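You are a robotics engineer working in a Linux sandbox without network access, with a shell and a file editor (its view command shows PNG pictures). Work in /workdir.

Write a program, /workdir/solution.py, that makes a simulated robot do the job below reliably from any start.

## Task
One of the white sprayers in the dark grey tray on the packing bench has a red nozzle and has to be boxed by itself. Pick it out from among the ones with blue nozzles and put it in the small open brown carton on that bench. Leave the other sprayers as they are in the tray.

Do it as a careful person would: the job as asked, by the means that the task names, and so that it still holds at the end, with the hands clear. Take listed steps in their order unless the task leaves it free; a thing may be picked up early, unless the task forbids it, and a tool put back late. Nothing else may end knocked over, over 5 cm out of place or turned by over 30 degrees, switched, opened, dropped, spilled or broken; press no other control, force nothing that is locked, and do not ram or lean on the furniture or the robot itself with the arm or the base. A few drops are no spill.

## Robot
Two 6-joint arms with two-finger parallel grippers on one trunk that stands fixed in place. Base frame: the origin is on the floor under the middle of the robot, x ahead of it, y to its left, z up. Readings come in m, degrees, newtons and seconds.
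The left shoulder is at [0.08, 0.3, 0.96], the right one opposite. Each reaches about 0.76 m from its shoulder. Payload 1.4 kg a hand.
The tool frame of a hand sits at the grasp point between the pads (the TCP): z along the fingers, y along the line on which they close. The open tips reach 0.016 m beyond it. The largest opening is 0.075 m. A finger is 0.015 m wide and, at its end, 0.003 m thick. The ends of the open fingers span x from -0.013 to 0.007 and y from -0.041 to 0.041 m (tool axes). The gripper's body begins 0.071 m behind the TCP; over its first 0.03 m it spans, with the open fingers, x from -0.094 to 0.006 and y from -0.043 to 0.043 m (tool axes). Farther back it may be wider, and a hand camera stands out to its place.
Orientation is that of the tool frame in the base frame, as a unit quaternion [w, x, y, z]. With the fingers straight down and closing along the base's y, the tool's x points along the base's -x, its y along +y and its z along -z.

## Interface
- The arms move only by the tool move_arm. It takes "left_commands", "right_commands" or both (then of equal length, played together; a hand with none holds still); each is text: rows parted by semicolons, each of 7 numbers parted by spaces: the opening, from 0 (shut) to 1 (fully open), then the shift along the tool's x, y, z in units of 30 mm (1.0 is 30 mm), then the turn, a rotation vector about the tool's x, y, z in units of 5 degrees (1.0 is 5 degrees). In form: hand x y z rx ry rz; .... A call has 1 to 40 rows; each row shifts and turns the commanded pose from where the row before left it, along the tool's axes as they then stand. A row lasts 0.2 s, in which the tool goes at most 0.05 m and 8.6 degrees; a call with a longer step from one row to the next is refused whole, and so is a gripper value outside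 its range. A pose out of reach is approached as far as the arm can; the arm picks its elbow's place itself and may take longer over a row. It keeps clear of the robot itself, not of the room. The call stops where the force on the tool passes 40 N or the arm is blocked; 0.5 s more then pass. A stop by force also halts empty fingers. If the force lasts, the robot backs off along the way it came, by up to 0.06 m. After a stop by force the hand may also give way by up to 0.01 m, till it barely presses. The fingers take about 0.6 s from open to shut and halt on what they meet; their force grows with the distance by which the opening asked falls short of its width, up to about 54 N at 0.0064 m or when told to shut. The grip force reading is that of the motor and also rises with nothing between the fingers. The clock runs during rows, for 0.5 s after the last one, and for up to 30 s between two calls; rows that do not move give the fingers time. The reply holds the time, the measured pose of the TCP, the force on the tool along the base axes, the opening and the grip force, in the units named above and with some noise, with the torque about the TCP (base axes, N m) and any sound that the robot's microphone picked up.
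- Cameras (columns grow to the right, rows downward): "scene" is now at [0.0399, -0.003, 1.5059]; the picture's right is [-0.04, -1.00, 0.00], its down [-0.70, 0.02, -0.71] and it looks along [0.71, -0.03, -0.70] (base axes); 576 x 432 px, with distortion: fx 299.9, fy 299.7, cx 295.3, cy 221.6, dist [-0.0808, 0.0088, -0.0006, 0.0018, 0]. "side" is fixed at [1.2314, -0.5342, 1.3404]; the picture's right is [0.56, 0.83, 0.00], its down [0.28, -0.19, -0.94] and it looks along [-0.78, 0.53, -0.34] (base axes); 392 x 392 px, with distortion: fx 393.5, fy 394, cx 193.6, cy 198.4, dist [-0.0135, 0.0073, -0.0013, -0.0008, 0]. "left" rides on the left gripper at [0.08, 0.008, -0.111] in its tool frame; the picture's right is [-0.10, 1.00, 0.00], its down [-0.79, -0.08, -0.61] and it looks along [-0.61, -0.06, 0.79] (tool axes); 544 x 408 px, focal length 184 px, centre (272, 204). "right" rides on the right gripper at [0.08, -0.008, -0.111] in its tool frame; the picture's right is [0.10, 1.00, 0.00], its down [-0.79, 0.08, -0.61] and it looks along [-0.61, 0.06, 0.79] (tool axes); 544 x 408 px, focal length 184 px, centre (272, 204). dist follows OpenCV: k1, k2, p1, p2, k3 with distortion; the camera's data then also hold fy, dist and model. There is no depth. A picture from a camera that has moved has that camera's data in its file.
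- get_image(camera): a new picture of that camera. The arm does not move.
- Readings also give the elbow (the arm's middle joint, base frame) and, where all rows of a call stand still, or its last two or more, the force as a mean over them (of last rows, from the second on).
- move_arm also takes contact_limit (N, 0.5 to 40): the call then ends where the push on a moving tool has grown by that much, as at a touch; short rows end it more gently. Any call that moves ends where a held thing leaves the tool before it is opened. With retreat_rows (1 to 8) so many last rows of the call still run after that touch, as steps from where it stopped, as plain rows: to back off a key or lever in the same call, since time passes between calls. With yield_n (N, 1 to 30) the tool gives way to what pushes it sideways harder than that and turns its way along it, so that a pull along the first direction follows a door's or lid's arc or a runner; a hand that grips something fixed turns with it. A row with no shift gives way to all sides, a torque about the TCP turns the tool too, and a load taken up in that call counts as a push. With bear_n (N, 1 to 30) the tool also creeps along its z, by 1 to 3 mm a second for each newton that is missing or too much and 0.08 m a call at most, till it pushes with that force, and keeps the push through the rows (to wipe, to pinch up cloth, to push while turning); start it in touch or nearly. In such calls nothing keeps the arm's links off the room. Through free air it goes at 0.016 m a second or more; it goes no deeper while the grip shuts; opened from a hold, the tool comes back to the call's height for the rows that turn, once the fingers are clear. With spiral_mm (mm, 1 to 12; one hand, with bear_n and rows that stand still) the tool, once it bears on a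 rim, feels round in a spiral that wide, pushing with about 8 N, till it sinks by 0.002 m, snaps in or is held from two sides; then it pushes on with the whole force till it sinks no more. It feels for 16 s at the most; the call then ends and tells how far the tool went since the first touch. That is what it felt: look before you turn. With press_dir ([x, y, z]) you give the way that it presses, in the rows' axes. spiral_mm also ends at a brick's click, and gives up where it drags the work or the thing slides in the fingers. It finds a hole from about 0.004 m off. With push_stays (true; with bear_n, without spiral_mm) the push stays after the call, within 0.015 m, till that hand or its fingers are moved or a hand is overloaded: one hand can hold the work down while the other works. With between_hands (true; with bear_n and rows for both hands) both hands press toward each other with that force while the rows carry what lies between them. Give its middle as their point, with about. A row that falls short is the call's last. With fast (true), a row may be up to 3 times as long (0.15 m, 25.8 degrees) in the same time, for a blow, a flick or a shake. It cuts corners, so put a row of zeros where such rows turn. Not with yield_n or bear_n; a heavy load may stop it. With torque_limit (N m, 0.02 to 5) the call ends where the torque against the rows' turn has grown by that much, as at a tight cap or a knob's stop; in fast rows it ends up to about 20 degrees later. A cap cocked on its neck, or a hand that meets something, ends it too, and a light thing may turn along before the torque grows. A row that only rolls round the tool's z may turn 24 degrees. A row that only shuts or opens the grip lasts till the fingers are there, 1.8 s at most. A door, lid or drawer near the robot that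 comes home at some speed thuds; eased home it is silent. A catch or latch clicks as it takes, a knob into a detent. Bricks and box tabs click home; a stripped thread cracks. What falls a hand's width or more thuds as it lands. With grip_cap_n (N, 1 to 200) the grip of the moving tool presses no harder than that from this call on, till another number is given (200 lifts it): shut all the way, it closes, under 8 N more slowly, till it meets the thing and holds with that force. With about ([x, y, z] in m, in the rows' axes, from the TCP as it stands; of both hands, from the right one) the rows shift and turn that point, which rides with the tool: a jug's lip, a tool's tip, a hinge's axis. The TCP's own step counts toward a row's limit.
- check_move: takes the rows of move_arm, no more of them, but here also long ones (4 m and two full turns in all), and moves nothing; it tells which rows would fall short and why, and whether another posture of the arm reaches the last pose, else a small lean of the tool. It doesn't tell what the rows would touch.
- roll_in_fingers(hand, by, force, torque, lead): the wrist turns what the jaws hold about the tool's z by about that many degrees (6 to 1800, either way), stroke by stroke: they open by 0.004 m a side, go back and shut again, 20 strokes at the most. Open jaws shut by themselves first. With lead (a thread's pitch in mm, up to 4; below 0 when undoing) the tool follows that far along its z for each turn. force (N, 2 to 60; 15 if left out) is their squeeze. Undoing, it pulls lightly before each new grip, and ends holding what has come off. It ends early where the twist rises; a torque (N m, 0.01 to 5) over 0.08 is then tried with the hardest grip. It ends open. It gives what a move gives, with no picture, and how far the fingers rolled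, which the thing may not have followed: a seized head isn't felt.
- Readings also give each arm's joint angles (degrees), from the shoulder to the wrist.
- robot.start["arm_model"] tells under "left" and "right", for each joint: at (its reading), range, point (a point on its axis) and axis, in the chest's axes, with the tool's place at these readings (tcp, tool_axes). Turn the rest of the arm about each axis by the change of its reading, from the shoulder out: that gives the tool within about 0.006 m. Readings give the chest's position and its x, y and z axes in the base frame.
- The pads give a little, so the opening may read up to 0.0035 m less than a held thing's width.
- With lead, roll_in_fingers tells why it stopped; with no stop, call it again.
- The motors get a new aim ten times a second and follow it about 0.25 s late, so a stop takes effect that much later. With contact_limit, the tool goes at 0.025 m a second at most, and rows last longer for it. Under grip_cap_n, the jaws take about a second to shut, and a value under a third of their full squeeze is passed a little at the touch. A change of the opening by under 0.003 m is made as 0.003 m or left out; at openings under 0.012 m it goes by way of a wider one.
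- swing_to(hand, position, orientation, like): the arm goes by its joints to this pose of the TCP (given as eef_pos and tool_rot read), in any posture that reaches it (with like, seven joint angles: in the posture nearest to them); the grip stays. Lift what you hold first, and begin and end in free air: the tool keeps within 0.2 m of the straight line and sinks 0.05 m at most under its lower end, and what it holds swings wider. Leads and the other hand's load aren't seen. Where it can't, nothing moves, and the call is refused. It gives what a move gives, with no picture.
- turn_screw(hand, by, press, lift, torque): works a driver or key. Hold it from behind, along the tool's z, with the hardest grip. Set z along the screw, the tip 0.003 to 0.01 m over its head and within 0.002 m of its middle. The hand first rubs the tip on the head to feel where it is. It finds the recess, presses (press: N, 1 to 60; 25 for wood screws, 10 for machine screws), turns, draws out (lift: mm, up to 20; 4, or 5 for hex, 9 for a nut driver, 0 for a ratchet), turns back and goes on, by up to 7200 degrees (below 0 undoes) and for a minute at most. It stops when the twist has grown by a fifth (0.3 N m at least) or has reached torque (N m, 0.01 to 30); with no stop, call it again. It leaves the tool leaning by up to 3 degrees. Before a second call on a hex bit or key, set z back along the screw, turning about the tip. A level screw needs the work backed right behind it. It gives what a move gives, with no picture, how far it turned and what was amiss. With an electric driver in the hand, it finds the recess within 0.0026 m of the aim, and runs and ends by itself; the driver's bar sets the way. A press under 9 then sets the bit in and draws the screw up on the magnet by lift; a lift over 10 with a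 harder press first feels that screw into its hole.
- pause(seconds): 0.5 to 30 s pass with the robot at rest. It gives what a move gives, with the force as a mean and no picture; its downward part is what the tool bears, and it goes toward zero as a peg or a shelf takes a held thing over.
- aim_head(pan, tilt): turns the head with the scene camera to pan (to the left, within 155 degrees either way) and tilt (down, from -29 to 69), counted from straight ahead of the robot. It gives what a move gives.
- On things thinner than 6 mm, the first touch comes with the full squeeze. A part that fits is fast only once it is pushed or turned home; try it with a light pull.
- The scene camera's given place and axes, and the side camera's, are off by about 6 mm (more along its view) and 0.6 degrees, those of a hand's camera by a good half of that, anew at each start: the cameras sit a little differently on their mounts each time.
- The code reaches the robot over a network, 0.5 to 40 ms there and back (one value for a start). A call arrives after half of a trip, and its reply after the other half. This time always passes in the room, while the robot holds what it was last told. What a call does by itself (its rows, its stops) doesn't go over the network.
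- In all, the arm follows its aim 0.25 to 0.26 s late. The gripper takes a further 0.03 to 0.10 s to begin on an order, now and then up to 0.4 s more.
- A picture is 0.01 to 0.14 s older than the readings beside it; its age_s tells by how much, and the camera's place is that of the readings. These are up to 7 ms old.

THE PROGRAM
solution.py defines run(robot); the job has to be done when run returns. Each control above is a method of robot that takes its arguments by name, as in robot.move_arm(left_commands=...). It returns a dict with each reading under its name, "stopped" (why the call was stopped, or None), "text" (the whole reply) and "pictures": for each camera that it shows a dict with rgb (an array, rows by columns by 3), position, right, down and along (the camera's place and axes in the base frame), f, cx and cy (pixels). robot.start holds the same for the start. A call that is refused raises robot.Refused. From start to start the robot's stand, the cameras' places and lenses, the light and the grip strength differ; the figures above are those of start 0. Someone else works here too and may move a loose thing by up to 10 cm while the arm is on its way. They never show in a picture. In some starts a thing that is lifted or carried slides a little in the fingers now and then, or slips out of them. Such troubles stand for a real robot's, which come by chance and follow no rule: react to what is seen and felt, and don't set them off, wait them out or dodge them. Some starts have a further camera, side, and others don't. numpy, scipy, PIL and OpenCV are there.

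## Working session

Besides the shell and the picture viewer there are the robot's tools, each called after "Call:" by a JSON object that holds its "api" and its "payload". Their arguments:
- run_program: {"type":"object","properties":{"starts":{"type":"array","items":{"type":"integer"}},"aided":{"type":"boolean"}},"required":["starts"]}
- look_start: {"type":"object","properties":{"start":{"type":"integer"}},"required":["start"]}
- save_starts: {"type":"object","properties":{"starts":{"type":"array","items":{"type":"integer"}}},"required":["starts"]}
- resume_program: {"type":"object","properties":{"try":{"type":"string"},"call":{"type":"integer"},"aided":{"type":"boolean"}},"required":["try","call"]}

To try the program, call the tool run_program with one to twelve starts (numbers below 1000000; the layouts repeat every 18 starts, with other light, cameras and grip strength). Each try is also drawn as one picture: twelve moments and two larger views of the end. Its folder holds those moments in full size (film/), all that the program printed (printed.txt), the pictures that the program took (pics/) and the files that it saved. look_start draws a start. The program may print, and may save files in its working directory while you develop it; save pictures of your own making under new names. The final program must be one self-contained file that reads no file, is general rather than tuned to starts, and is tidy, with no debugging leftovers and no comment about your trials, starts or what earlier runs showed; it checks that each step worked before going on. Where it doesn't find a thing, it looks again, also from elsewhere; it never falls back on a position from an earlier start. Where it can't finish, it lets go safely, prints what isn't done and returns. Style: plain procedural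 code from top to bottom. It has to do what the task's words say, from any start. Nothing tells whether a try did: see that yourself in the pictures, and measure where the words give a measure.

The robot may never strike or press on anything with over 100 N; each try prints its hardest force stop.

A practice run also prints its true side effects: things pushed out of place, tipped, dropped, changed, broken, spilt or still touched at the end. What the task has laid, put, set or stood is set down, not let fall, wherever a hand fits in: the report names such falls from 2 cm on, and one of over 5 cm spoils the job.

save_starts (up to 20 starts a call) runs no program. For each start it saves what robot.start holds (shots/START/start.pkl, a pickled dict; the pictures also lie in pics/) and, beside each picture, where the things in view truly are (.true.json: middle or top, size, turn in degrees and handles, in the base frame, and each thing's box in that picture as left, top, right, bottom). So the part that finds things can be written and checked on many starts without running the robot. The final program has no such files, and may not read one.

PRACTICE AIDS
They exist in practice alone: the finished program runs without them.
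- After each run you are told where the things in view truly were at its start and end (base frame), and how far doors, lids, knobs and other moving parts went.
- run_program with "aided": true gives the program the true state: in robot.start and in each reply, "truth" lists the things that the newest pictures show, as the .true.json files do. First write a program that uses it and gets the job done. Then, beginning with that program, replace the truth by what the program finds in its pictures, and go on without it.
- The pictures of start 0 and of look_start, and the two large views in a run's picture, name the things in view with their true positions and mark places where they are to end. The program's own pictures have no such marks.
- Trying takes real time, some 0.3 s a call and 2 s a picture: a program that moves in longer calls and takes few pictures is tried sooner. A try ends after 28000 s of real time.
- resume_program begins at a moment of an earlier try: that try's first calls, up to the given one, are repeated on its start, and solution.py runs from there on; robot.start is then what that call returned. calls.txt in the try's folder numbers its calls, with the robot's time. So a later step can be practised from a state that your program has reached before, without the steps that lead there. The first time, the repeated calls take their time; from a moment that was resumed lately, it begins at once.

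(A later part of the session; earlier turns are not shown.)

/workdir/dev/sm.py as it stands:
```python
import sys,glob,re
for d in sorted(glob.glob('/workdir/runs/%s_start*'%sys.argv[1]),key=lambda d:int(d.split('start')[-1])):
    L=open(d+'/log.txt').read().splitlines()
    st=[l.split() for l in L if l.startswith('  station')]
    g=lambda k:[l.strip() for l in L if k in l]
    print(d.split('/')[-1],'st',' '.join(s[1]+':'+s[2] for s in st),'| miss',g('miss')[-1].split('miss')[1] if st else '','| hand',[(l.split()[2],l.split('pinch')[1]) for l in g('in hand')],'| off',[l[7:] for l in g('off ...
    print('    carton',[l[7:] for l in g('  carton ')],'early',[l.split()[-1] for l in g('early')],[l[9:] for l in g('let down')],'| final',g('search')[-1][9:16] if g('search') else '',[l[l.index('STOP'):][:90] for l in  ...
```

Call:
{"api": "run_program", "payload": {"starts": [26,27,28,29,30,31,32,33,34]}}

```text
start 26: the program ran to its end; ended at 62 s after 35 calls; force stops 0; side effects: none; picture: runs/012_start26/film.png
truly, at the start (base frame, m): red tipped sprayer middle [0.571, 0.208, 0.954], turned -88.0 degrees; small carton near flap middle [0.504, -0.16, 0.974], turned to 158.0 degrees (shut -90.0, open 158.0); sprayer trigger middle [0.574, 0.292, 0.921], turned to -0.0 degrees (shut 0.0, open 20.0); trigger sprayer middle [0.575, 0.321, 0.954], turned -92.0 degrees; trigger sprayer middle [0.575, 0.434, 0.954], turned -92.0 degrees; sprayer trigger middle [0.574, 0.405, 0.921], turned to -0.0 degrees (shut 0.0, open 20.0); sprayer trigger middle [0.572, 0.179, 0.921], turned to -0.0 degrees (shut 0.0, open 20.0); grey lane tray middle [0.64, 0.28, 0.894], turned -90.0 degrees; sprayer trigger middle [0.64, 0.292, 0.921], turned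 to -0.0 degrees (shut 0.0, open 20.0); trigger sprayer middle [0.639, 0.321, 0.954], turned -89.0 degrees; trigger sprayer middle [0.639, 0.434, 0.954], turned -89.0 degrees; sprayer trigger middle [0.64, 0.405, 0.921], turned to -0.0 degrees (shut 0.0, open 20.0); sprayer trigger middle [0.64, 0.179, 0.921], turned to -0.0 degrees (shut 0.0, open 20.0); trigger sprayer middle [0.639, 0.208, 0.954], turned -89.0 degrees; small carton right flap middle [0.66, -0.351, 0.969], turned to 158.0 degrees (shut -90.0, open 158.0); small open carton middle [0.66, -0.16, 0.955], turned -90.0 degrees
truly, at the end (base frame, m): red tipped sprayer middle [0.612, -0.123, 0.956], turned -99.0 degrees; small open carton top [0.66, -0.16, 0.886], turned -90.0 degrees; small carton near flap middle [0.504, -0.16, 0.974], turned to 158.0 degrees (shut -90.0, open 158.0); sprayer trigger middle [0.608, -0.151, 0.923], turned to -0.0 degrees (shut 0.0, open 20.0); sprayer trigger middle [0.574, 0.405, 0.921], turned to -0.0 degrees (shut 0.0, open 20.0); trigger sprayer middle [0.575, 0.434, 0.954], turned -92.0 degrees; sprayer trigger middle [0.574, 0.292, 0.921], turned to -0.0 degrees (shut 0.0, open 20.0); small carton right flap middle [0.66, -0.351, 0.969], turned to 158.0 degrees (shut -90.0, open 158.0); trigger sprayer middle [0.575, 0.321, 0.954], turned -92.0 degrees; small open carton middle [0.66, -0.16, 0.955], turned -90.0 degrees; sprayer trigger middle [0.64, 0.405, 0.921], turned to -0.0 degrees (shut 0.0, open 20.0); trigger sprayer middle [0.639, 0.434, 0.954], turned -89.0 degrees; sprayer trigger middle [0.64, 0.292, 0.921], turned to -0.0 degrees (shut 0.0, open 20.0); trigger sprayer middle [0.639, 0.321, 0.954], turned -89.0 degrees; grey lane tray middle [0.64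, 0.28, 0.894], turned -90.0 degrees
truly, parts that move: small carton near flap turns from -90 (shut) to 158 (open) degrees: 158 at the start, 158 to 158 on the way, 158 at the end; sprayer trigger turns from 0 (shut) to 20 (open) degrees: -0 at the start, -0 to -0 on the way, -0 at the end; sprayer trigger turns from 0 (shut) to 20 (open) degrees: -0 at the start, -0 to -0 on the way, -0 at the end; sprayer trigger turns from 0 (shut) to 20 (open) degrees: -0 at the start, -0 to -0 on the way, -0 at the end; sprayer trigger turns from 0 (shut) to 20 (open) degrees: -0 at the start, -0 to -0 on the way, -0 at the end; sprayer trigger turns from 0 (shut) to 20 (open) degrees: -0 at the start, -0 to -0 on the way, -0 at the end; sprayer trigger turns from 0 (shut) to 20 (open) degrees: -0 at the start, -0 to -0 on the way, -0 at the end; small carton right flap turns from -90 (shut) to 158 (open) degrees: 158 at the start, 158 to 158 on the way, 158 at the end
The red sprayer is in the carton.

start 27: the program ran to its end; ended at 65 s after 38 calls; force stops 0; side effects: none; picture: runs/012_start27/film.png
truly, at the start (base frame, m): red tipped sprayer middle [0.571, 0.258, 0.954], turned -88.0 degrees; trigger sprayer middle [0.575, 0.371, 0.954], turned -92.0 degrees; sprayer trigger middle [0.574, 0.342, 0.921], turned to -0.0 degrees (shut 0.0, open 20.0); sprayer trigger middle [0.572, 0.229, 0.921], turned to -0.0 degrees (shut 0.0, open 20.0); small carton near flap middle [0.504, -0.11, 0.974], turned to 158.0 degrees (shut -90.0, open 158.0); trigger sprayer middle [0.575, 0.484, 0.954], turned -92.0 degrees; sprayer trigger middle [0.574, 0.455, 0.921], turned to -0.0 degrees (shut 0.0, open 20.0); trigger sprayer middle [0.639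, 0.371, 0.954], turned -89.0 degrees; grey lane tray middle [0.64, 0.33, 0.894], turned -90.0 degrees; sprayer trigger middle [0.64, 0.342, 0.921], turned to -0.0 degrees (shut 0.0, open 20.0); sprayer trigger middle [0.64, 0.229, 0.921], turned to -0.0 degrees (shut 0.0, open 20.0); trigger sprayer middle [0.639, 0.258, 0.954], turned -89.0 degrees; trigger sprayer middle [0.639, 0.484, 0.954], turned -89.0 degrees; small carton right flap middle [0.66, -0.301, 0.969], turned to 158.0 degrees (shut -90.0, open 158.0); sprayer trigger middle [0.64, 0.455, 0.921], turned to -0.0 degrees (shut 0.0, open 20.0); trigger sprayer middle [0.708, 0.371, 0.954], turned -91.0 degrees
truly, at the end (base frame, m): red tipped sprayer middle [0.669, -0.104, 0.956], turned -82.0 degrees; small open carton top [0.66, -0.11, 0.886], turned -90.0 degrees; small carton near flap middle [0.504, -0.11, 0.974], turned to 158.0 degrees (shut -90.0, open 158.0); sprayer trigger middle [0.574, 0.455, 0.921], turned to -0.0 degrees (shut 0.0, open 20.0); sprayer trigger middle [0.574, 0.342, 0.921], turned to -0.0 degrees (shut 0.0, open 20.0); small carton right flap middle [0.66, -0.301, 0.969], turned to 158.0 degrees (shut -90.0, open 158.0); trigger sprayer middle [0.575, 0.484, 0.954], turned -92.0 degrees; trigger sprayer middle [0.575, 0.371, 0.954], turned -92.0 degrees; small open carton middle [0.66, -0.11, 0.955], turned -90.0 degrees; sprayer trigger middle [0.673, -0.132, 0.923], turned to -0.0 degrees (shut 0.0, open 20.0); sprayer trigger middle [0.64, 0.455, 0.921], turned to -0.0 degrees (shut 0.0, open 20.0); sprayer trigger middle [0.64, 0.342, 0.921], turned to -0.0 degrees (shut 0.0, open 20.0); trigger sprayer middle [0.639, 0.484, 0.954], turned -89.0 degrees; trigger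 sprayer middle [0.639, 0.371, 0.954], turned -89.0 degrees; grey lane tray middle [0.64, 0.33, 0.894], turned -90.0 degrees; sprayer trigger middle [0.64, 0.229, 0.921], turned to -0.0 degrees (shut 0.0, open 20.0)
truly, parts that move: sprayer trigger turns from 0 (shut) to 20 (open) degrees: -0 at the start, -0 to -0 on the way, -0 at the end; sprayer trigger turns from 0 (shut) to 20 (open) degrees: -0 at the start, -0 to -0 on the way, -0 at the end; small carton near flap turns from -90 (shut) to 158 (open) degrees: 158 at the start, 158 to 158 on the way, 158 at the end; sprayer trigger turns from 0 (shut) to 20 (open) degrees: -0 at the start, -0 to -0 on the way, -0 at the end; sprayer trigger turns from 0 (shut) to 20 (open) degrees: -0 at the start, -0 to -0 on the way, -0 at the end; sprayer trigger turns from 0 (shut) to 20 (open) degrees: -0 at the start, -0 to -0 on the way, -0 at the end; small carton right flap turns from -90 (shut) to 158 (open) degrees: 158 at the start, 158 to 158 on the way, 158 at the end; sprayer trigger turns from 0 (shut) to 20 (open) degrees: -0 at the start, -0 to -0 on the way, -0 at the end
The red sprayer is in the carton.

start 28: the program ran to its end; ended at 64 s after 37 calls; force stops 0; side effects: none; picture: runs/012_start28/film.png
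truly, at the start (base frame, m): red tipped sprayer middle [0.521, 0.258, 0.954], turned -88.0 degrees; trigger sprayer middle [0.525, 0.371, 0.954], turned -92.0 degrees; sprayer trigger middle [0.524, 0.342, 0.921], turned to -0.0 degrees (shut 0.0, open 20.0); sprayer trigger middle [0.522, 0.229, 0.921], turned to -0.0 degrees (shut 0.0, open 20.0); trigger sprayer middle [0.525, 0.484, 0.954], turned -92.0 degrees; small carton near flap middle [0.454, -0.11, 0.974], turned to 158.0 degrees (shut -90.0, open 158.0); sprayer trigger middle [0.524, 0.455, 0.921], turned to -0.0 degrees (shut 0.0, open 20.0); trigger sprayer middle [0.589, 0.371, 0.954], turned -89.0 degrees; grey lane tray middle [0.59, 0.33, 0.894], turned -90.0 degrees; sprayer trigger middle [0.59, 0.342, 0.921], turned to -0.0 degrees (shut 0.0, open 20.0); sprayer trigger middle [0.59, 0.229, 0.921], turned to -0.0 degrees (shut 0.0, open 20.0); trigger sprayer middle [0.589, 0.258, 0.954], turned -89.0 degrees; small carton right flap middle [0.61, -0.301, 0.969], turned to 158.0 degrees (shut -90.0, open 158.0); trigger sprayer middle [0.589, 0.484, 0.954], turned -89.0 degrees; sprayer trigger middle [0.59, 0.455, 0.921], turned to -0.0 degrees (shut 0.0, open 20.0); trigger sprayer middle [0.658, 0.371, 0.954], turned -91.0 degrees
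truly, at the end (base frame, m): red tipped sprayer middle [0.602, -0.149, 0.956], turned -95.0 degrees; small carton near flap middle [0.454, -0.11, 0.974], turned to 158.0 degrees (shut -90.0, open 158.0); small carton right flap middle [0.61, -0.301, 0.969], turned to 158.0 degrees (shut -90.0, open 158.0); sprayer trigger middle [0.6, -0.177, 0.923], turned to -0.0 degrees (shut 0.0, open 20.0); sprayer trigger middle [0.524, 0.455, 0.921], turned to -0.0 degrees (shut 0.0, open 20.0); sprayer trigger middle [0.524, 0.342, 0.921], turned to -0.0 degrees (shut 0.0, open 20.0); trigger sprayer middle [0.525, 0.484, 0.954], turned -92.0 degrees; trigger sprayer middle [0.525, 0.371, 0.954], turned -92.0 degrees; small open carton middle [0.61, -0.11, 0.955], turned -90.0 degrees; sprayer trigger middle [0.59, 0.455, 0.921], turned to -0.0 degrees (shut 0.0, open 20.0); sprayer trigger middle [0.59, 0.342, 0.921], turned to -0.0 degrees (shut 0.0, open 20.0); trigger sprayer middle [0.589, 0.484, 0.954], turned -89.0 degrees; trigger sprayer middle [0.589, 0.371, 0.954], turned -89.0 degrees; grey lane tray middle [0.59, 0.33, 0.894], turned -90.0 degrees; sprayer trigger middle [0.59, 0.229, 0.921], turned to -0.0 degrees (shut 0.0, open 20.0); bench scale tare button middle [0.684, -0.49, 0.899], slid to -0.0 (shut 0.0, open 0.002)
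truly, parts that move: sprayer trigger turns from 0 (shut) to 20 (open) degrees: -0 at the start, -0 to -0 on the way, -0 at the end; sprayer trigger turns from 0 (shut) to 20 (open) degrees: -0 at the start, -0 to -0 on the way, -0 at the end; small carton near flap turns from -90 (shut) to 158 (open) degrees: 158 at the start, 158 to 158 on the way, 158 at the end; sprayer trigger turns from 0 (shut) to 20 (open) degrees: -0 at the start, -0 to -0 on the way, -0 at the end; sprayer trigger turns from 0 (shut) to 20 (open) degrees: -0 at the start, -0 to -0 on the way, -0 at the end; sprayer trigger turns from 0 (shut) to 20 (open) degrees: -0 at the start, -0 to -0 on the way, -0 at the end; small carton right flap turns from -90 (shut) to 158 (open) degrees: 158 at the start, 158 to 158 on the way, 158 at the end; sprayer trigger turns from 0 (shut) to 20 (open) degrees: -0 at the start, -0 to -0 on the way, -0 at the end
The red sprayer is in the carton.

start 29: the program ran to its end; ended at 63 s after 35 calls; force stops 0; side effects: none; picture: runs/012_start29/film.png
truly, at the start (base frame, m): red tipped sprayer middle [0.571, 0.208, 0.954], turned -88.0 degrees; small carton near flap middle [0.504, -0.16, 0.974], turned to 158.0 degrees (shut -90.0, open 158.0); sprayer trigger middle [0.574, 0.292, 0.921], turned to -0.0 degrees (shut 0.0, open 20.0); trigger sprayer middle [0.575, 0.321, 0.954], turned -92.0 degrees; trigger sprayer middle [0.575, 0.434, 0.954], turned -92.0 degrees; sprayer trigger middle [0.574, 0.405, 0.921], turned to -0.0 degrees (shut 0.0, open 20.0); sprayer trigger middle [0.572, 0.179, 0.921], turned to -0.0 degrees (shut 0.0, open 20.0); grey lane tray middle [0.64, 0.28, 0.894], turned -90.0 degrees;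 sprayer trigger middle [0.64, 0.292, 0.921], turned to -0.0 degrees (shut 0.0, open 20.0); trigger sprayer middle [0.639, 0.321, 0.954], turned -89.0 degrees; trigger sprayer middle [0.639, 0.434, 0.954], turned -89.0 degrees; sprayer trigger middle [0.64, 0.405, 0.921], turned to -0.0 degrees (shut 0.0, open 20.0); sprayer trigger middle [0.64, 0.179, 0.921], turned to -0.0 degrees (shut 0.0, open 20.0); small carton right flap middle [0.66, -0.351, 0.969], turned to 158.0 degrees (shut -90.0, open 158.0); trigger sprayer middle [0.639, 0.208, 0.954], turned -89.0 degrees; small open carton middle [0.66, -0.16, 0.955], turned -90.0 degrees
truly, at the end (base frame, m): red tipped sprayer middle [0.608, -0.123, 0.956], turned -100.0 degrees; small open carton top [0.66, -0.16, 0.886], turned -90.0 degrees; small carton near flap middle [0.504, -0.16, 0.974], turned to 158.0 degrees (shut -90.0, open 158.0); sprayer trigger middle [0.603, -0.151, 0.923], turned to -0.0 degrees (shut 0.0, open 20.0); sprayer trigger middle [0.574, 0.405, 0.921], turned to -0.0 degrees (shut 0.0, open 20.0); trigger sprayer middle [0.575, 0.434, 0.954], turned -92.0 degrees; small carton right flap middle [0.66, -0.351, 0.969], turned to 158.0 degrees (shut -90.0, open 158.0); sprayer trigger middle [0.574, 0.292, 0.921], turned to -0.0 degrees (shut 0.0, open 20.0); small open carton middle [0.66, -0.16, 0.955], turned -90.0 degrees; trigger sprayer middle [0.575, 0.321, 0.954], turned -92.0 degrees; sprayer trigger middle [0.64, 0.405, 0.921], turned to -0.0 degrees (shut 0.0, open 20.0); trigger sprayer middle [0.639, 0.434, 0.954], turned -89.0 degrees; sprayer trigger middle [0.64, 0.292, 0.921], turned to -0.0 degrees (shut 0.0, open 20.0); trigger sprayer middle [0.639, 0.321,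 0.954], turned -89.0 degrees; grey lane tray middle [0.64, 0.28, 0.894], turned -90.0 degrees
truly, parts that move: small carton near flap turns from -90 (shut) to 158 (open) degrees: 158 at the start, 158 to 158 on the way, 158 at the end; sprayer trigger turns from 0 (shut) to 20 (open) degrees: -0 at the start, -0 to -0 on the way, -0 at the end; sprayer trigger turns from 0 (shut) to 20 (open) degrees: -0 at the start, -0 to -0 on the way, -0 at the end; sprayer trigger turns from 0 (shut) to 20 (open) degrees: -0 at the start, -0 to -0 on the way, -0 at the end; sprayer trigger turns from 0 (shut) to 20 (open) degrees: -0 at the start, -0 to -0 on the way, -0 at the end; sprayer trigger turns from 0 (shut) to 20 (open) degrees: -0 at the start, -0 to -0 on the way, -0 at the end; sprayer trigger turns from 0 (shut) to 20 (open) degrees: -0 at the start, -0 to -0 on the way, -0 at the end; small carton right flap turns from -90 (shut) to 158 (open) degrees: 158 at the start, 158 to 158 on the way, 158 at the end
The red sprayer is in the carton.

start 30: the program ran to its end; ended at 67 s after 38 calls; force stops 0; side effects: none; picture: runs/012_start30/film.png
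truly, at the start (base frame, m): red tipped sprayer middle [0.521, 0.258, 0.954], turned -88.0 degrees; trigger sprayer middle [0.525, 0.371, 0.954], turned -92.0 degrees; sprayer trigger middle [0.524, 0.342, 0.921], turned to -0.0 degrees (shut 0.0, open 20.0); sprayer trigger middle [0.522, 0.229, 0.921], turned to -0.0 degrees (shut 0.0, open 20.0); trigger sprayer middle [0.525, 0.484, 0.954], turned -92.0 degrees; small carton near flap middle [0.454, -0.11, 0.974], turned to 158.0 degrees (shut -90.0, open 158.0); sprayer trigger middle [0.524, 0.455, 0.921], turned to -0.0 degrees (shut 0.0, open 20.0); trigger sprayer middle [0.589, 0.371, 0.954], turned -89.0 degrees; grey lane tray middle [0.59, 0.33, 0.894], turned -90.0 degrees; sprayer trigger middle [0.59, 0.342, 0.921], turned to -0.0 degrees (shut 0.0, open 20.0); sprayer trigger middle [0.59, 0.229, 0.921], turned to -0.0 degrees (shut 0.0, open 20.0); trigger sprayer middle [0.589, 0.258, 0.954], turned -89.0 degrees; trigger sprayer middle [0.589, 0.484, 0.954], turned -89.0 degrees; small carton right flap middle [0.61, -0.301, 0.969], turned to 158.0 degrees (shut -90.0, open 158.0); sprayer trigger middle [0.59, 0.455, 0.921], turned to -0.0 degrees (shut 0.0, open 20.0); trigger sprayer middle [0.658, 0.371, 0.954], turned -91.0 degrees
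truly, at the end (base frame, m): red tipped sprayer middle [0.564, -0.148, 0.956], turned -114.0 degrees; small carton near flap middle [0.454, -0.11, 0.974], turned to 158.0 degrees (shut -90.0, open 158.0); sprayer trigger middle [0.552, -0.174, 0.923], turned to -0.0 degrees (shut 0.0, open 20.0); small carton right flap middle [0.61, -0.301, 0.969], turned to 158.0 degrees (shut -90.0, open 158.0); sprayer trigger middle [0.524, 0.455, 0.921], turned to -0.0 degrees (shut 0.0, open 20.0); sprayer trigger middle [0.524, 0.342, 0.921], turned to -0.0 degrees (shut 0.0, open 20.0); trigger sprayer middle [0.525, 0.484, 0.954], turned -92.0 degrees; trigger sprayer middle [0.525, 0.371, 0.954], turned -92.0 degrees; small open carton middle [0.61, -0.11, 0.955], turned -90.0 degrees; sprayer trigger middle [0.59, 0.455, 0.921], turned to -0.0 degrees (shut 0.0, open 20.0); sprayer trigger middle [0.59, 0.342, 0.921], turned to -0.0 degrees (shut 0.0, open 20.0); trigger sprayer middle [0.589, 0.484, 0.954], turned -89.0 degrees; trigger sprayer middle [0.589, 0.371, 0.954], turned -89.0 degrees; grey lane tray middle [0.59, 0.33, 0.894], turned -90.0 degrees; sprayer trigger middle [0.59, 0.229, 0.921], turned to -0.0 degrees (shut 0.0, open 20.0); bench scale tare button middle [0.684, -0.49, 0.899], slid to -0.0 (shut 0.0, open 0.002)
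truly, parts that move: sprayer trigger turns from 0 (shut) to 20 (open) degrees: -0 at the start, -0 to -0 on the way, -0 at the end; sprayer trigger turns from 0 (shut) to 20 (open) degrees: -0 at the start, -0 to -0 on the way, -0 at the end; small carton near flap turns from -90 (shut) to 158 (open) degrees: 158 at the start, 158 to 158 on the way, 158 at the end; sprayer trigger turns from 0 (shut) to 20 (open) degrees: -0 at the start, -0 to -0 on the way, -0 at the end; sprayer trigger turns from 0 (shut) to 20 (open) degrees: -0 at the start, -0 to -0 on the way, -0 at the end; sprayer trigger turns from 0 (shut) to 20 (open) degrees: -0 at the start, -0 to -0 on the way, -0 at the end; small carton right flap turns from -90 (shut) to 158 (open) degrees: 158 at the start, 158 to 158 on the way, 158 at the end; sprayer trigger turns from 0 (shut) to 20 (open) degrees: -0 at the start, -0 to -0 on the way, -0 at the end
The red sprayer is in the carton.

start 31: the program ran to its end; ended at 63 s after 36 calls; force stops 0; side effects: none; picture: runs/012_start31/film.png
truly, at the start (base frame, m): red tipped sprayer middle [0.571, 0.208, 0.954], turned -88.0 degrees; small carton near flap middle [0.504, -0.16, 0.974], turned to 158.0 degrees (shut -90.0, open 158.0); trigger sprayer middle [0.575, 0.321, 0.954], turned -92.0 degrees; sprayer trigger middle [0.574, 0.292, 0.921], turned to -0.0 degrees (shut 0.0, open 20.0); trigger sprayer middle [0.575, 0.434, 0.954], turned -92.0 degrees; sprayer trigger middle [0.574, 0.405, 0.921], turned to -0.0 degrees (shut 0.0, open 20.0); sprayer trigger middle [0.572, 0.179, 0.921], turned to -0.0 degrees (shut 0.0, open 20.0); grey lane tray middle [0.64, 0.28, 0.894], turned -90.0 degrees;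 sprayer trigger middle [0.64, 0.292, 0.921], turned to -0.0 degrees (shut 0.0, open 20.0); trigger sprayer middle [0.639, 0.321, 0.954], turned -89.0 degrees; trigger sprayer middle [0.639, 0.434, 0.954], turned -89.0 degrees; sprayer trigger middle [0.64, 0.405, 0.921], turned to -0.0 degrees (shut 0.0, open 20.0); sprayer trigger middle [0.64, 0.179, 0.921], turned to -0.0 degrees (shut 0.0, open 20.0); trigger sprayer middle [0.639, 0.208, 0.954], turned -89.0 degrees; small carton right flap middle [0.66, -0.351, 0.969], turned to 158.0 degrees (shut -90.0, open 158.0); small open carton middle [0.66, -0.16, 0.955], turned -90.0 degrees
truly, at the end (base frame, m): red tipped sprayer middle [0.609, -0.124, 0.956], turned -99.0 degrees; small open carton top [0.66, -0.16, 0.886], turned -90.0 degrees; small carton near flap middle [0.504, -0.16, 0.974], turned to 158.0 degrees (shut -90.0, open 158.0); sprayer trigger middle [0.604, -0.152, 0.923], turned to -0.0 degrees (shut 0.0, open 20.0); sprayer trigger middle [0.574, 0.405, 0.921], turned to -0.0 degrees (shut 0.0, open 20.0); trigger sprayer middle [0.575, 0.434, 0.954], turned -92.0 degrees; small carton right flap middle [0.66, -0.351, 0.969], turned to 158.0 degrees (shut -90.0, open 158.0); sprayer trigger middle [0.574, 0.292, 0.921], turned to -0.0 degrees (shut 0.0, open 20.0); small open carton middle [0.66, -0.16, 0.955], turned -90.0 degrees; trigger sprayer middle [0.575, 0.321, 0.954], turned -92.0 degrees; sprayer trigger middle [0.64, 0.405, 0.921], turned to -0.0 degrees (shut 0.0, open 20.0); trigger sprayer middle [0.639, 0.434, 0.954], turned -89.0 degrees; sprayer trigger middle [0.64, 0.292, 0.921], turned to -0.0 degrees (shut 0.0, open 20.0); trigger sprayer middle [0.639, 0.321, 0.954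], turned -89.0 degrees; grey lane tray middle [0.64, 0.28, 0.894], turned -90.0 degrees
truly, parts that move: small carton near flap turns from -90 (shut) to 158 (open) degrees: 158 at the start, 158 to 158 on the way, 158 at the end; sprayer trigger turns from 0 (shut) to 20 (open) degrees: -0 at the start, -0 to -0 on the way, -0 at the end; sprayer trigger turns from 0 (shut) to 20 (open) degrees: -0 at the start, -0 to -0 on the way, -0 at the end; sprayer trigger turns from 0 (shut) to 20 (open) degrees: -0 at the start, -0 to -0 on the way, -0 at the end; sprayer trigger turns from 0 (shut) to 20 (open) degrees: -0 at the start, -0 to -0 on the way, -0 at the end; sprayer trigger turns from 0 (shut) to 20 (open) degrees: -0 at the start, -0 to -0 on the way, -0 at the end; sprayer trigger turns from 0 (shut) to 20 (open) degrees: -0 at the start, -0 to -0 on the way, -0 at the end; small carton right flap turns from -90 (shut) to 158 (open) degrees: 158 at the start, 158 to 158 on the way, 158 at the end
The red sprayer is in the carton.

start 32: the program ran to its end; ended at 65 s after 37 calls; force stops 0; side effects: none; picture: runs/012_start32/film.png
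truly, at the start (base frame, m): red tipped sprayer middle [0.521, 0.258, 0.954], turned -88.0 degrees; trigger sprayer middle [0.525, 0.371, 0.954], turned -92.0 degrees; sprayer trigger middle [0.524, 0.342, 0.921], turned to -0.0 degrees (shut 0.0, open 20.0); sprayer trigger middle [0.522, 0.229, 0.921], turned to -0.0 degrees (shut 0.0, open 20.0); trigger sprayer middle [0.525, 0.484, 0.954], turned -92.0 degrees; small carton near flap middle [0.454, -0.11, 0.974], turned to 158.0 degrees (shut -90.0, open 158.0); sprayer trigger middle [0.524, 0.455, 0.921], turned to -0.0 degrees (shut 0.0, open 20.0); trigger sprayer middle [0.589, 0.371, 0.954], turned -89.0 degrees; grey lane tray middle [0.59, 0.33, 0.894], turned -90.0 degrees; sprayer trigger middle [0.59, 0.342, 0.921], turned to -0.0 degrees (shut 0.0, open 20.0); sprayer trigger middle [0.59, 0.229, 0.921], turned to -0.0 degrees (shut 0.0, open 20.0); trigger sprayer middle [0.589, 0.258, 0.954], turned -89.0 degrees; trigger sprayer middle [0.589, 0.484, 0.954], turned -89.0 degrees; small carton right flap middle [0.61, -0.301, 0.969], turned to 158.0 degrees (shut -90.0, open 158.0); sprayer trigger middle [0.59, 0.455, 0.921], turned to -0.0 degrees (shut 0.0, open 20.0); trigger sprayer middle [0.658, 0.371, 0.954], turned -91.0 degrees
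truly, at the end (base frame, m): red tipped sprayer middle [0.573, -0.143, 0.956], turned -110.0 degrees; small open carton top [0.61, -0.11, 0.886], turned -90.0 degrees; small carton near flap middle [0.454, -0.11, 0.974], turned to 158.0 degrees (shut -90.0, open 158.0); sprayer trigger middle [0.564, -0.169, 0.923], turned to -0.0 degrees (shut 0.0, open 20.0); sprayer trigger middle [0.524, 0.342, 0.921], turned to -0.0 degrees (shut 0.0, open 20.0); sprayer trigger middle [0.524, 0.455, 0.921], turned to -0.0 degrees (shut 0.0, open 20.0); trigger sprayer middle [0.525, 0.484, 0.954], turned -92.0 degrees; small carton right flap middle [0.61, -0.301, 0.969], turned to 158.0 degrees (shut -90.0, open 158.0); trigger sprayer middle [0.525, 0.371, 0.954], turned -92.0 degrees; sprayer trigger middle [0.59, 0.342, 0.921], turned to -0.0 degrees (shut 0.0, open 20.0); sprayer trigger middle [0.59, 0.455, 0.921], turned to -0.0 degrees (shut 0.0, open 20.0); trigger sprayer middle [0.589, 0.484, 0.954], turned -89.0 degrees; small open carton middle [0.61, -0.11, 0.955], turned -90.0 degrees; trigger sprayer middle [0.589, 0.371, 0.954], turned -89.0 degrees; grey lane tray middle [0.59, 0.33, 0.894], turned -90.0 degrees; sprayer trigger middle [0.59, 0.229, 0.921], turned to -0.0 degrees (shut 0.0, open 20.0)
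truly, parts that move: sprayer trigger turns from 0 (shut) to 20 (open) degrees: -0 at the start, -0 to -0 on the way, -0 at the end; sprayer trigger turns from 0 (shut) to 20 (open) degrees: -0 at the start, -0 to -0 on the way, -0 at the end; small carton near flap turns from -90 (shut) to 158 (open) degrees: 158 at the start, 158 to 158 on the way, 158 at the end; sprayer trigger turns from 0 (shut) to 20 (open) degrees: -0 at the start, -0 to -0 on the way, -0 at the end; sprayer trigger turns from 0 (shut) to 20 (open) degrees: -0 at the start, -0 to -0 on the way, -0 at the end; sprayer trigger turns from 0 (shut) to 20 (open) degrees: -0 at the start, -0 to -0 on the way, -0 at the end; small carton right flap turns from -90 (shut) to 158 (open) degrees: 158 at the start, 158 to 158 on the way, 158 at the end; sprayer trigger turns from 0 (shut) to 20 (open) degrees: -0 at the start, -0 to -0 on the way, -0 at the end
The red sprayer is in the carton.

start 33: the program ran to its end; ended at 62 s after 36 calls; force stops 0; side effects: none; picture: runs/012_start33/film.png
truly, at the start (base frame, m): red tipped sprayer middle [0.571, 0.208, 0.954], turned -88.0 degrees; small carton near flap middle [0.504, -0.16, 0.974], turned to 158.0 degrees (shut -90.0, open 158.0); sprayer trigger middle [0.574, 0.292, 0.921], turned to -0.0 degrees (shut 0.0, open 20.0); trigger sprayer middle [0.575, 0.321, 0.954], turned -92.0 degrees; trigger sprayer middle [0.575, 0.434, 0.954], turned -92.0 degrees; sprayer trigger middle [0.574, 0.405, 0.921], turned to -0.0 degrees (shut 0.0, open 20.0); sprayer trigger middle [0.572, 0.179, 0.921], turned to -0.0 degrees (shut 0.0, open 20.0); grey lane tray middle [0.64, 0.28, 0.894], turned -90.0 degrees;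 sprayer trigger middle [0.64, 0.292, 0.921], turned to -0.0 degrees (shut 0.0, open 20.0); trigger sprayer middle [0.639, 0.321, 0.954], turned -89.0 degrees; trigger sprayer middle [0.639, 0.434, 0.954], turned -89.0 degrees; sprayer trigger middle [0.64, 0.405, 0.921], turned to -0.0 degrees (shut 0.0, open 20.0); sprayer trigger middle [0.64, 0.179, 0.921], turned to -0.0 degrees (shut 0.0, open 20.0); trigger sprayer middle [0.639, 0.208, 0.954], turned -89.0 degrees; small carton right flap middle [0.66, -0.351, 0.969], turned to 158.0 degrees (shut -90.0, open 158.0); small open carton middle [0.66, -0.16, 0.955], turned -90.0 degrees
truly, at the end (base frame, m): red tipped sprayer middle [0.61, -0.119, 0.956], turned -101.0 degrees; small open carton top [0.66, -0.16, 0.886], turned -90.0 degrees; small carton near flap middle [0.504, -0.16, 0.974], turned to 158.0 degrees (shut -90.0, open 158.0); sprayer trigger middle [0.604, -0.147, 0.923], turned to -0.0 degrees (shut 0.0, open 20.0); sprayer trigger middle [0.574, 0.405, 0.921], turned to -0.0 degrees (shut 0.0, open 20.0); trigger sprayer middle [0.575, 0.434, 0.954], turned -92.0 degrees; sprayer trigger middle [0.574, 0.292, 0.921], turned to -0.0 degrees (shut 0.0, open 20.0); small carton right flap middle [0.66, -0.351, 0.969], turned to 158.0 degrees (shut -90.0, open 158.0); trigger sprayer middle [0.575, 0.321, 0.954], turned -92.0 degrees; small open carton middle [0.66, -0.16, 0.955], turned -90.0 degrees; sprayer trigger middle [0.64, 0.405, 0.921], turned to -0.0 degrees (shut 0.0, open 20.0); trigger sprayer middle [0.639, 0.434, 0.954], turned -89.0 degrees; sprayer trigger middle [0.64, 0.292, 0.921], turned to -0.0 degrees (shut 0.0, open 20.0); trigger sprayer middle [0.639, 0.321, 0.954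], turned -89.0 degrees; grey lane tray middle [0.64, 0.28, 0.894], turned -90.0 degrees
truly, parts that move: small carton near flap turns from -90 (shut) to 158 (open) degrees: 158 at the start, 158 to 158 on the way, 158 at the end; sprayer trigger turns from 0 (shut) to 20 (open) degrees: -0 at the start, -0 to -0 on the way, -0 at the end; sprayer trigger turns from 0 (shut) to 20 (open) degrees: -0 at the start, -0 to -0 on the way, -0 at the end; sprayer trigger turns from 0 (shut) to 20 (open) degrees: -0 at the start, -0 to -0 on the way, -0 at the end; sprayer trigger turns from 0 (shut) to 20 (open) degrees: -0 at the start, -0 to -0 on the way, -0 at the end; sprayer trigger turns from 0 (shut) to 20 (open) degrees: -0 at the start, -0 to -0 on the way, -0 at the end; sprayer trigger turns from 0 (shut) to 20 (open) degrees: -0 at the start, -0 to -0 on the way, -0 at the end; small carton right flap turns from -90 (shut) to 158 (open) degrees: 158 at the start, 158 to 158 on the way, 158 at the end
The red sprayer is in the carton.

start 34: the program ran to its end; ended at 63 s after 36 calls; force stops 0; side effects: none; picture: runs/012_start34/film.png
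truly, at the start (base frame, m): red tipped sprayer middle [0.571, 0.208, 0.954], turned -88.0 degrees; small open carton top [0.66, -0.16, 0.886], turned -90.0 degrees; small carton near flap middle [0.504, -0.16, 0.974], turned to 158.0 degrees (shut -90.0, open 158.0); sprayer trigger middle [0.574, 0.292, 0.921], turned to -0.0 degrees (shut 0.0, open 20.0); trigger sprayer middle [0.575, 0.321, 0.954], turned -92.0 degrees; trigger sprayer middle [0.575, 0.434, 0.954], turned -92.0 degrees; sprayer trigger middle [0.574, 0.405, 0.921], turned to -0.0 degrees (shut 0.0, open 20.0); sprayer trigger middle [0.572, 0.179, 0.921], turned to -0.0 degrees (shut 0.0, open 20.0); grey lane tray middle [0.64, 0.28, 0.894], turned -90.0 degrees; sprayer trigger middle [0.64, 0.292, 0.921], turned to -0.0 degrees (shut 0.0, open 20.0); trigger sprayer middle [0.639, 0.321, 0.954], turned -89.0 degrees; trigger sprayer middle [0.639, 0.434, 0.954], turned -89.0 degrees; sprayer trigger middle [0.64, 0.405, 0.921], turned to -0.0 degrees (shut 0.0, open 20.0); sprayer trigger middle [0.64, 0.179, 0.921], turned to -0.0 degrees (shut 0.0, open 20.0); small carton right flap middle [0.66, -0.351, 0.969], turned to 158.0 degrees (shut -90.0, open 158.0); trigger sprayer middle [0.639, 0.208, 0.954], turned -89.0 degrees
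truly, at the end (base frame, m): red tipped sprayer middle [0.608, -0.123, 0.956], turned -101.0 degrees; small open carton top [0.66, -0.16, 0.886], turned -90.0 degrees; small carton near flap middle [0.504, -0.16, 0.974], turned to 158.0 degrees (shut -90.0, open 158.0); sprayer trigger middle [0.603, -0.151, 0.923], turned to -0.0 degrees (shut 0.0, open 20.0); sprayer trigger middle [0.574, 0.405, 0.921], turned to -0.0 degrees (shut 0.0, open 20.0); trigger sprayer middle [0.575, 0.434, 0.954], turned -92.0 degrees; small carton right flap middle [0.66, -0.351, 0.969], turned to 158.0 degrees (shut -90.0, open 158.0); sprayer trigger middle [0.574, 0.292, 0.921], turned to -0.0 degrees (shut 0.0, open 20.0); small open carton middle [0.66, -0.16, 0.955], turned -90.0 degrees; trigger sprayer middle [0.575, 0.321, 0.954], turned -92.0 degrees; sprayer trigger middle [0.64, 0.405, 0.921], turned to -0.0 degrees (shut 0.0, open 20.0); trigger sprayer middle [0.639, 0.434, 0.954], turned -89.0 degrees; sprayer trigger middle [0.64, 0.292, 0.921], turned to -0.0 degrees (shut 0.0, open 20.0); trigger sprayer middle [0.639, 0.321, 0.954], turned -89.0 degrees; grey lane tray middle [0.64, 0.28, 0.894], turned -90.0 degrees
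truly, parts that move: small carton near flap turns from -90 (shut) to 158 (open) degrees: 158 at the start, 158 to 158 on the way, 158 at the end; sprayer trigger turns from 0 (shut) to 20 (open) degrees: -0 at the start, -0 to -0 on the way, -0 at the end; sprayer trigger turns from 0 (shut) to 20 (open) degrees: -0 at the start, -0 to -0 on the way, -0 at the end; sprayer trigger turns from 0 (shut) to 20 (open) degrees: -0 at the start, -0 to -0 on the way, -0 at the end; sprayer trigger turns from 0 (shut) to 20 (open) degrees: -0 at the start, -0 to -0 on the way, -0 at the end; sprayer trigger turns from 0 (shut) to 20 (open) degrees: -0 at the start, -0 to -0 on the way, -0 at the end; sprayer trigger turns from 0 (shut) to 20 (open) degrees: -0 at the start, -0 to -0 on the way, -0 at the end; small carton right flap turns from -90 (shut) to 158 (open) degrees: 158 at the start, 158 to 158 on the way, 158 at the end
The red sprayer is in the carton.
```

```bash
cd /workdir; python3 dev/sm.py 012; sed -n '/plan/,$p' runs/012_start26/log.txt | tail -32 | cut -c1-150
```

```text
012_start26 st 0:2.21 1:2.16 2:2.16 3:2.06 | miss  [2, -1, 0] | hand [('1.81', ' [1, 0, -2] turned [4.7, 2.4, 4.7]'), ('1.90', ' [1, 0, -2] turned [2.5, -0.4, 0.2]')] | off ['[3, -2, -7]']
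    carton ['0.61 [660, -163, 888] -1.0', '0.51 [661, -163, 888] -1.1', '0.60 [660, -163, 888] -1.0'] early ['4'] ['34 [-3.  1. -1.] [21, 45]'] | final '1.77', [] [] [] [] The red sprayer is in the carton.
012_start27 st 0:2.13 1:2.09 2:2.10 3:2.00 | miss  [3, 2, 1] | hand [('1.88', ' [8, 2, -1] turned [-0.9, 0.6, -0.8]'), ('1.88', ' [8, 2, -1] turned [2.5, -0.6, 2.5]')] | off ['[1, -11, -30]']
    carton ['0.59 [661, -104, 888] -0.6', '0.51 [662, -104, 888] -0.8', '0.58 [660, -103, 888] -0.7'] early ['-1'] ['21 [12. -1. -0.] [22, 36]'] | final '1.98', [] [] [] [] The red sprayer is in the carton.
012_start28 st 0:2.20 1:2.15 2:2.10 3:2.07 | miss  [1, 0, 0] | hand [('1.81', ' [5, -1, -2] turned [3.8, 0.7, 2.9]'), ('2.01', ' [7, -1, -1] turned [-3.0, -0.6, 0.1]')] | off ['[15, -3, -10]']
    carton ['0.58 [612, -113, 880] -1.0', '0.50 [611, -113, 880] -0.8', '0.56 [611, -114, 880] -0.9'] early ['-9'] ['5 [9. 0. 0.] [26, 34]'] | final '1.86', [] [] [] [] The red sprayer is in the carton.
012_start29 st 0:2.20 1:2.14 2:2.09 3:2.04 | miss  [2, 0, 0] | hand [('1.86', ' [1, 0, -3] turned [2.9, 2.7, 2.8]'), ('1.93', ' [1, 0, -4] turned [3.7, 0.2, 3.6]')] | off ['[-4, -2, 8]']
    carton ['0.59 [671, -162, 869] -1.2', '0.50 [672, -162, 869] -1.3', '0.58 [671, -162, 869] -1.2'] early ['1'] ['34 [-4.  0. -2.] [21, 48]'] | final '1.87', [] [] [] [] The red sprayer is in the carton.
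012_start30 st 0:2.22 1:2.17 2:2.12 3:2.07 | miss  [1, -2, 0] | hand [('1.89', ' [4, -1, -3] turned [-0.6, -0.3, 1.1]'), ('2.03', ' [6, 0, -3] turned [3.8, -0.2, 5.5]')] | off ['[1, -2, -9]']
    carton ['0.59 [612, -116, 884] -1.8', '0.48 [613, -116, 884] -1.9', '0.59 [612, -116, 884] -1.8'] early ['-4'] ['6 [ 9. -3.  5.] [25, 29]'] | final '1.88', [] [] [] [] The red sprayer is in the carton.
012_start31 st 0:2.12 1:2.08 2:2.05 3:1.97 | miss  [1, 1, 0] | hand [('1.86', ' [0, 0, -3] turned [3.2, 2.5, 3.2]'), ('1.98', ' [0, 1, -4] turned [1.7, 0.5, 1.4]')] | off ['[14, -4, 0]']
    carton ['0.61 [652, -162, 883] -1.0', '0.52 [653, -162, 883] -1.0', '0.60 [653, -162, 883] -1.0'] early ['2'] ['34 [-5. -2. -2.] [20, 53]'] | final '1.84', [] [] [] [] The red sprayer is in the carton.
012_start32 st 0:2.16 1:2.11 2:2.05 3:1.97 | miss  [0, 0, 1] | hand [('1.83', ' [0, 1, -2] turned [1.8, 2.2, 1.7]'), ('1.86', ' [1, 1, -3] turned [0.9, 0.1, -0.5]')] | off ['[1, -1, -6]']
    carton ['0.59 [602, -108, 887] -0.8', '0.55 [599, -107, 887] -0.8', '0.59 [602, -108, 887] -0.9'] early ['4'] ['6 [ 8. -1.  3.] [25, 29]'] | final '2.00', [] [] [] [] The red sprayer is in the carton.
012_start33 st 0:2.24 1:2.15 2:2.13 3:2.06 | miss  [1, 1, 0] | hand [('1.87', ' [4, 0, -2] turned [0.5, -0.2, -0.1]'), ('1.94', ' [6, 1, -1] turned [-1.7, -0.0, 0.9]')] | off ['[-6, 0, -2]']
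    carton ['0.59 [664, -161, 879] -1.2', '0.50 [665, -161, 879] -1.4', '0.59 [665, -161, 879] -1.2'] early ['0'] ['34 [-2. -7. -2.] [21, 64]'] | final '1.90', [] [] [] [] The red sprayer is in the carton.
012_start34 st 0:2.14 1:2.12 2:2.07 3:2.00 | miss  [1, 1, 0] | hand [('1.81', ' [1, 0, -4] turned [4.5, 1.8, 5.5]'), ('2.04', ' [2, -1, -3] turned [-0.1, -0.5, 0.3]')] | off ['[-1, 11, -6]']
    carton ['0.59 [664, -168, 886] -1.1', '0.51 [664, -168, 886] -1.2', '0.59 [665, -168, 886] -1.1'] early ['0'] ['34 [-2. -2. -1.] [21, 52]'] | final '1.83', [] [] [] [] The red sprayer is in the carton.
  gaps [3]
  in hand 1.81 [572, 174, 970] [97.5, 0.7, 4.8] pinch [1, 0, -2] turned [4.7, 2.4, 4.7]
  plan [-70, 7] [86. 15.] [-11, 18] [  2. -12. -12.] 22 [31, 17, 21]
move t 32.8 [567, -50, 1206] off [-2, 2, -3] [0.5, 1.1, 0.2] F [-9.3, 7.0, -6.9] w 0.0032 28.0  reach 38
  #20 left
  square [ 2.4 -0.9 -0.5] 0.66 392
  gaps [6, 192]
  in hand 1.90 [575, -132, 1099] [88.8, -4.9, -8.0] pinch [1, 0, -2] turned [2.5, -0.4, 0.2]
  #21 scene
  square [ 0.1  0.3 -0.2] 0.50 567
  carton 0.51 [661, -163, 888] -1.1
  plan [-70, 4] [87. 16.] [-13, 23] [  3. -10. -11.] 23 [31, 18, 22]
move t 36.1 [586, -81, 1118] off [0, 4, -1] [0.2, 0.5, 0.5] F [-3.5, 3.4, -0.4] w 0.0032 27.9  reach 36
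move t 37.9 [600, -100, 1068] off [1, 4, -2] [0.3, 0.5, 0.4] F [-5.0, 5.0, -2.1] w 0.0032 28.1  reach 19
move t 38.5 [600, -100, 1063] off [1, 3, -4] [0.4, 0.7, 0.5] F [1.9, -0.8, 0.1] w 0.0032 28.0  reach 22
move t 39.3 [600, -100, 1058] off [3, 1, 0] [-0.2, -0.2, 0.3] F [10.4, -6.3, 5.1] w 0.0032 28.6  reach 24
move t 40.0 [600, -100, 1053] off [4, 0, 4] [-0.6, -0.7, 0.2] F [7.1, -4.7, 3.4] w 0.0032 27.8  reach 26
move t 40.7 [604, -100, 1057] off [1, 0, 0] [-0.0, 0.0, 0.1] F [7.6, -4.6, 2.4] w 0.0032 28.2  reach 25
  touched early by 4
move t 42.6 [604, -100, 1057] off [1, 0, 0] [0.0, 0.1, 0.2] F [-1.2, 0.8, 0.8] w 0.03 0.0  reach 25
  let down 34 [-3.  1. -1.] [21, 45]
move t 45.3 [607, -20, 1074] off [2, -4, -11] [0.4, 1.2, 0.1] F [-2.6, -0.9, -2.1] w 0.03 0.0  reach 49
move t 49.8 [300, 401, 1137] off [2, 0, 2] [0.3, -0.3, 0.4] F [1.9, -1.8, 2.2] w 0.03 0.0  reach 104
  #32 scene
  square [ 0.1  0.3 -0.2] 0.55 556
  carton 0.60 [660, -163, 888] -1.0
move t 56.2 [484, -172, 1187] off [0, 2, 4] [-0.4, -0.3, 0.6] F [4.6, -5.9, 5.4] w 0.03 0.0  reach 12
  #34 left
  square [ 2.3 -1.7 -0.1] 0.53 355
  search [('1.77', [608, -135, 921], [79.8, 0.1, -0.9]), ('1.44', [612, -136, 918], [-163.3, 0.3, 1.4]), ('1.41', [624, -138, 901], [106.6, 0.2, 90.3]
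move t 62.3 [300, 400, 1135] off [1, -3, 0] [0.3, 0.0, 0.4] F [-1.2, -1.9, -4.6] w 0.03 0.1  reach 102
cpu 10.578686629000002
```

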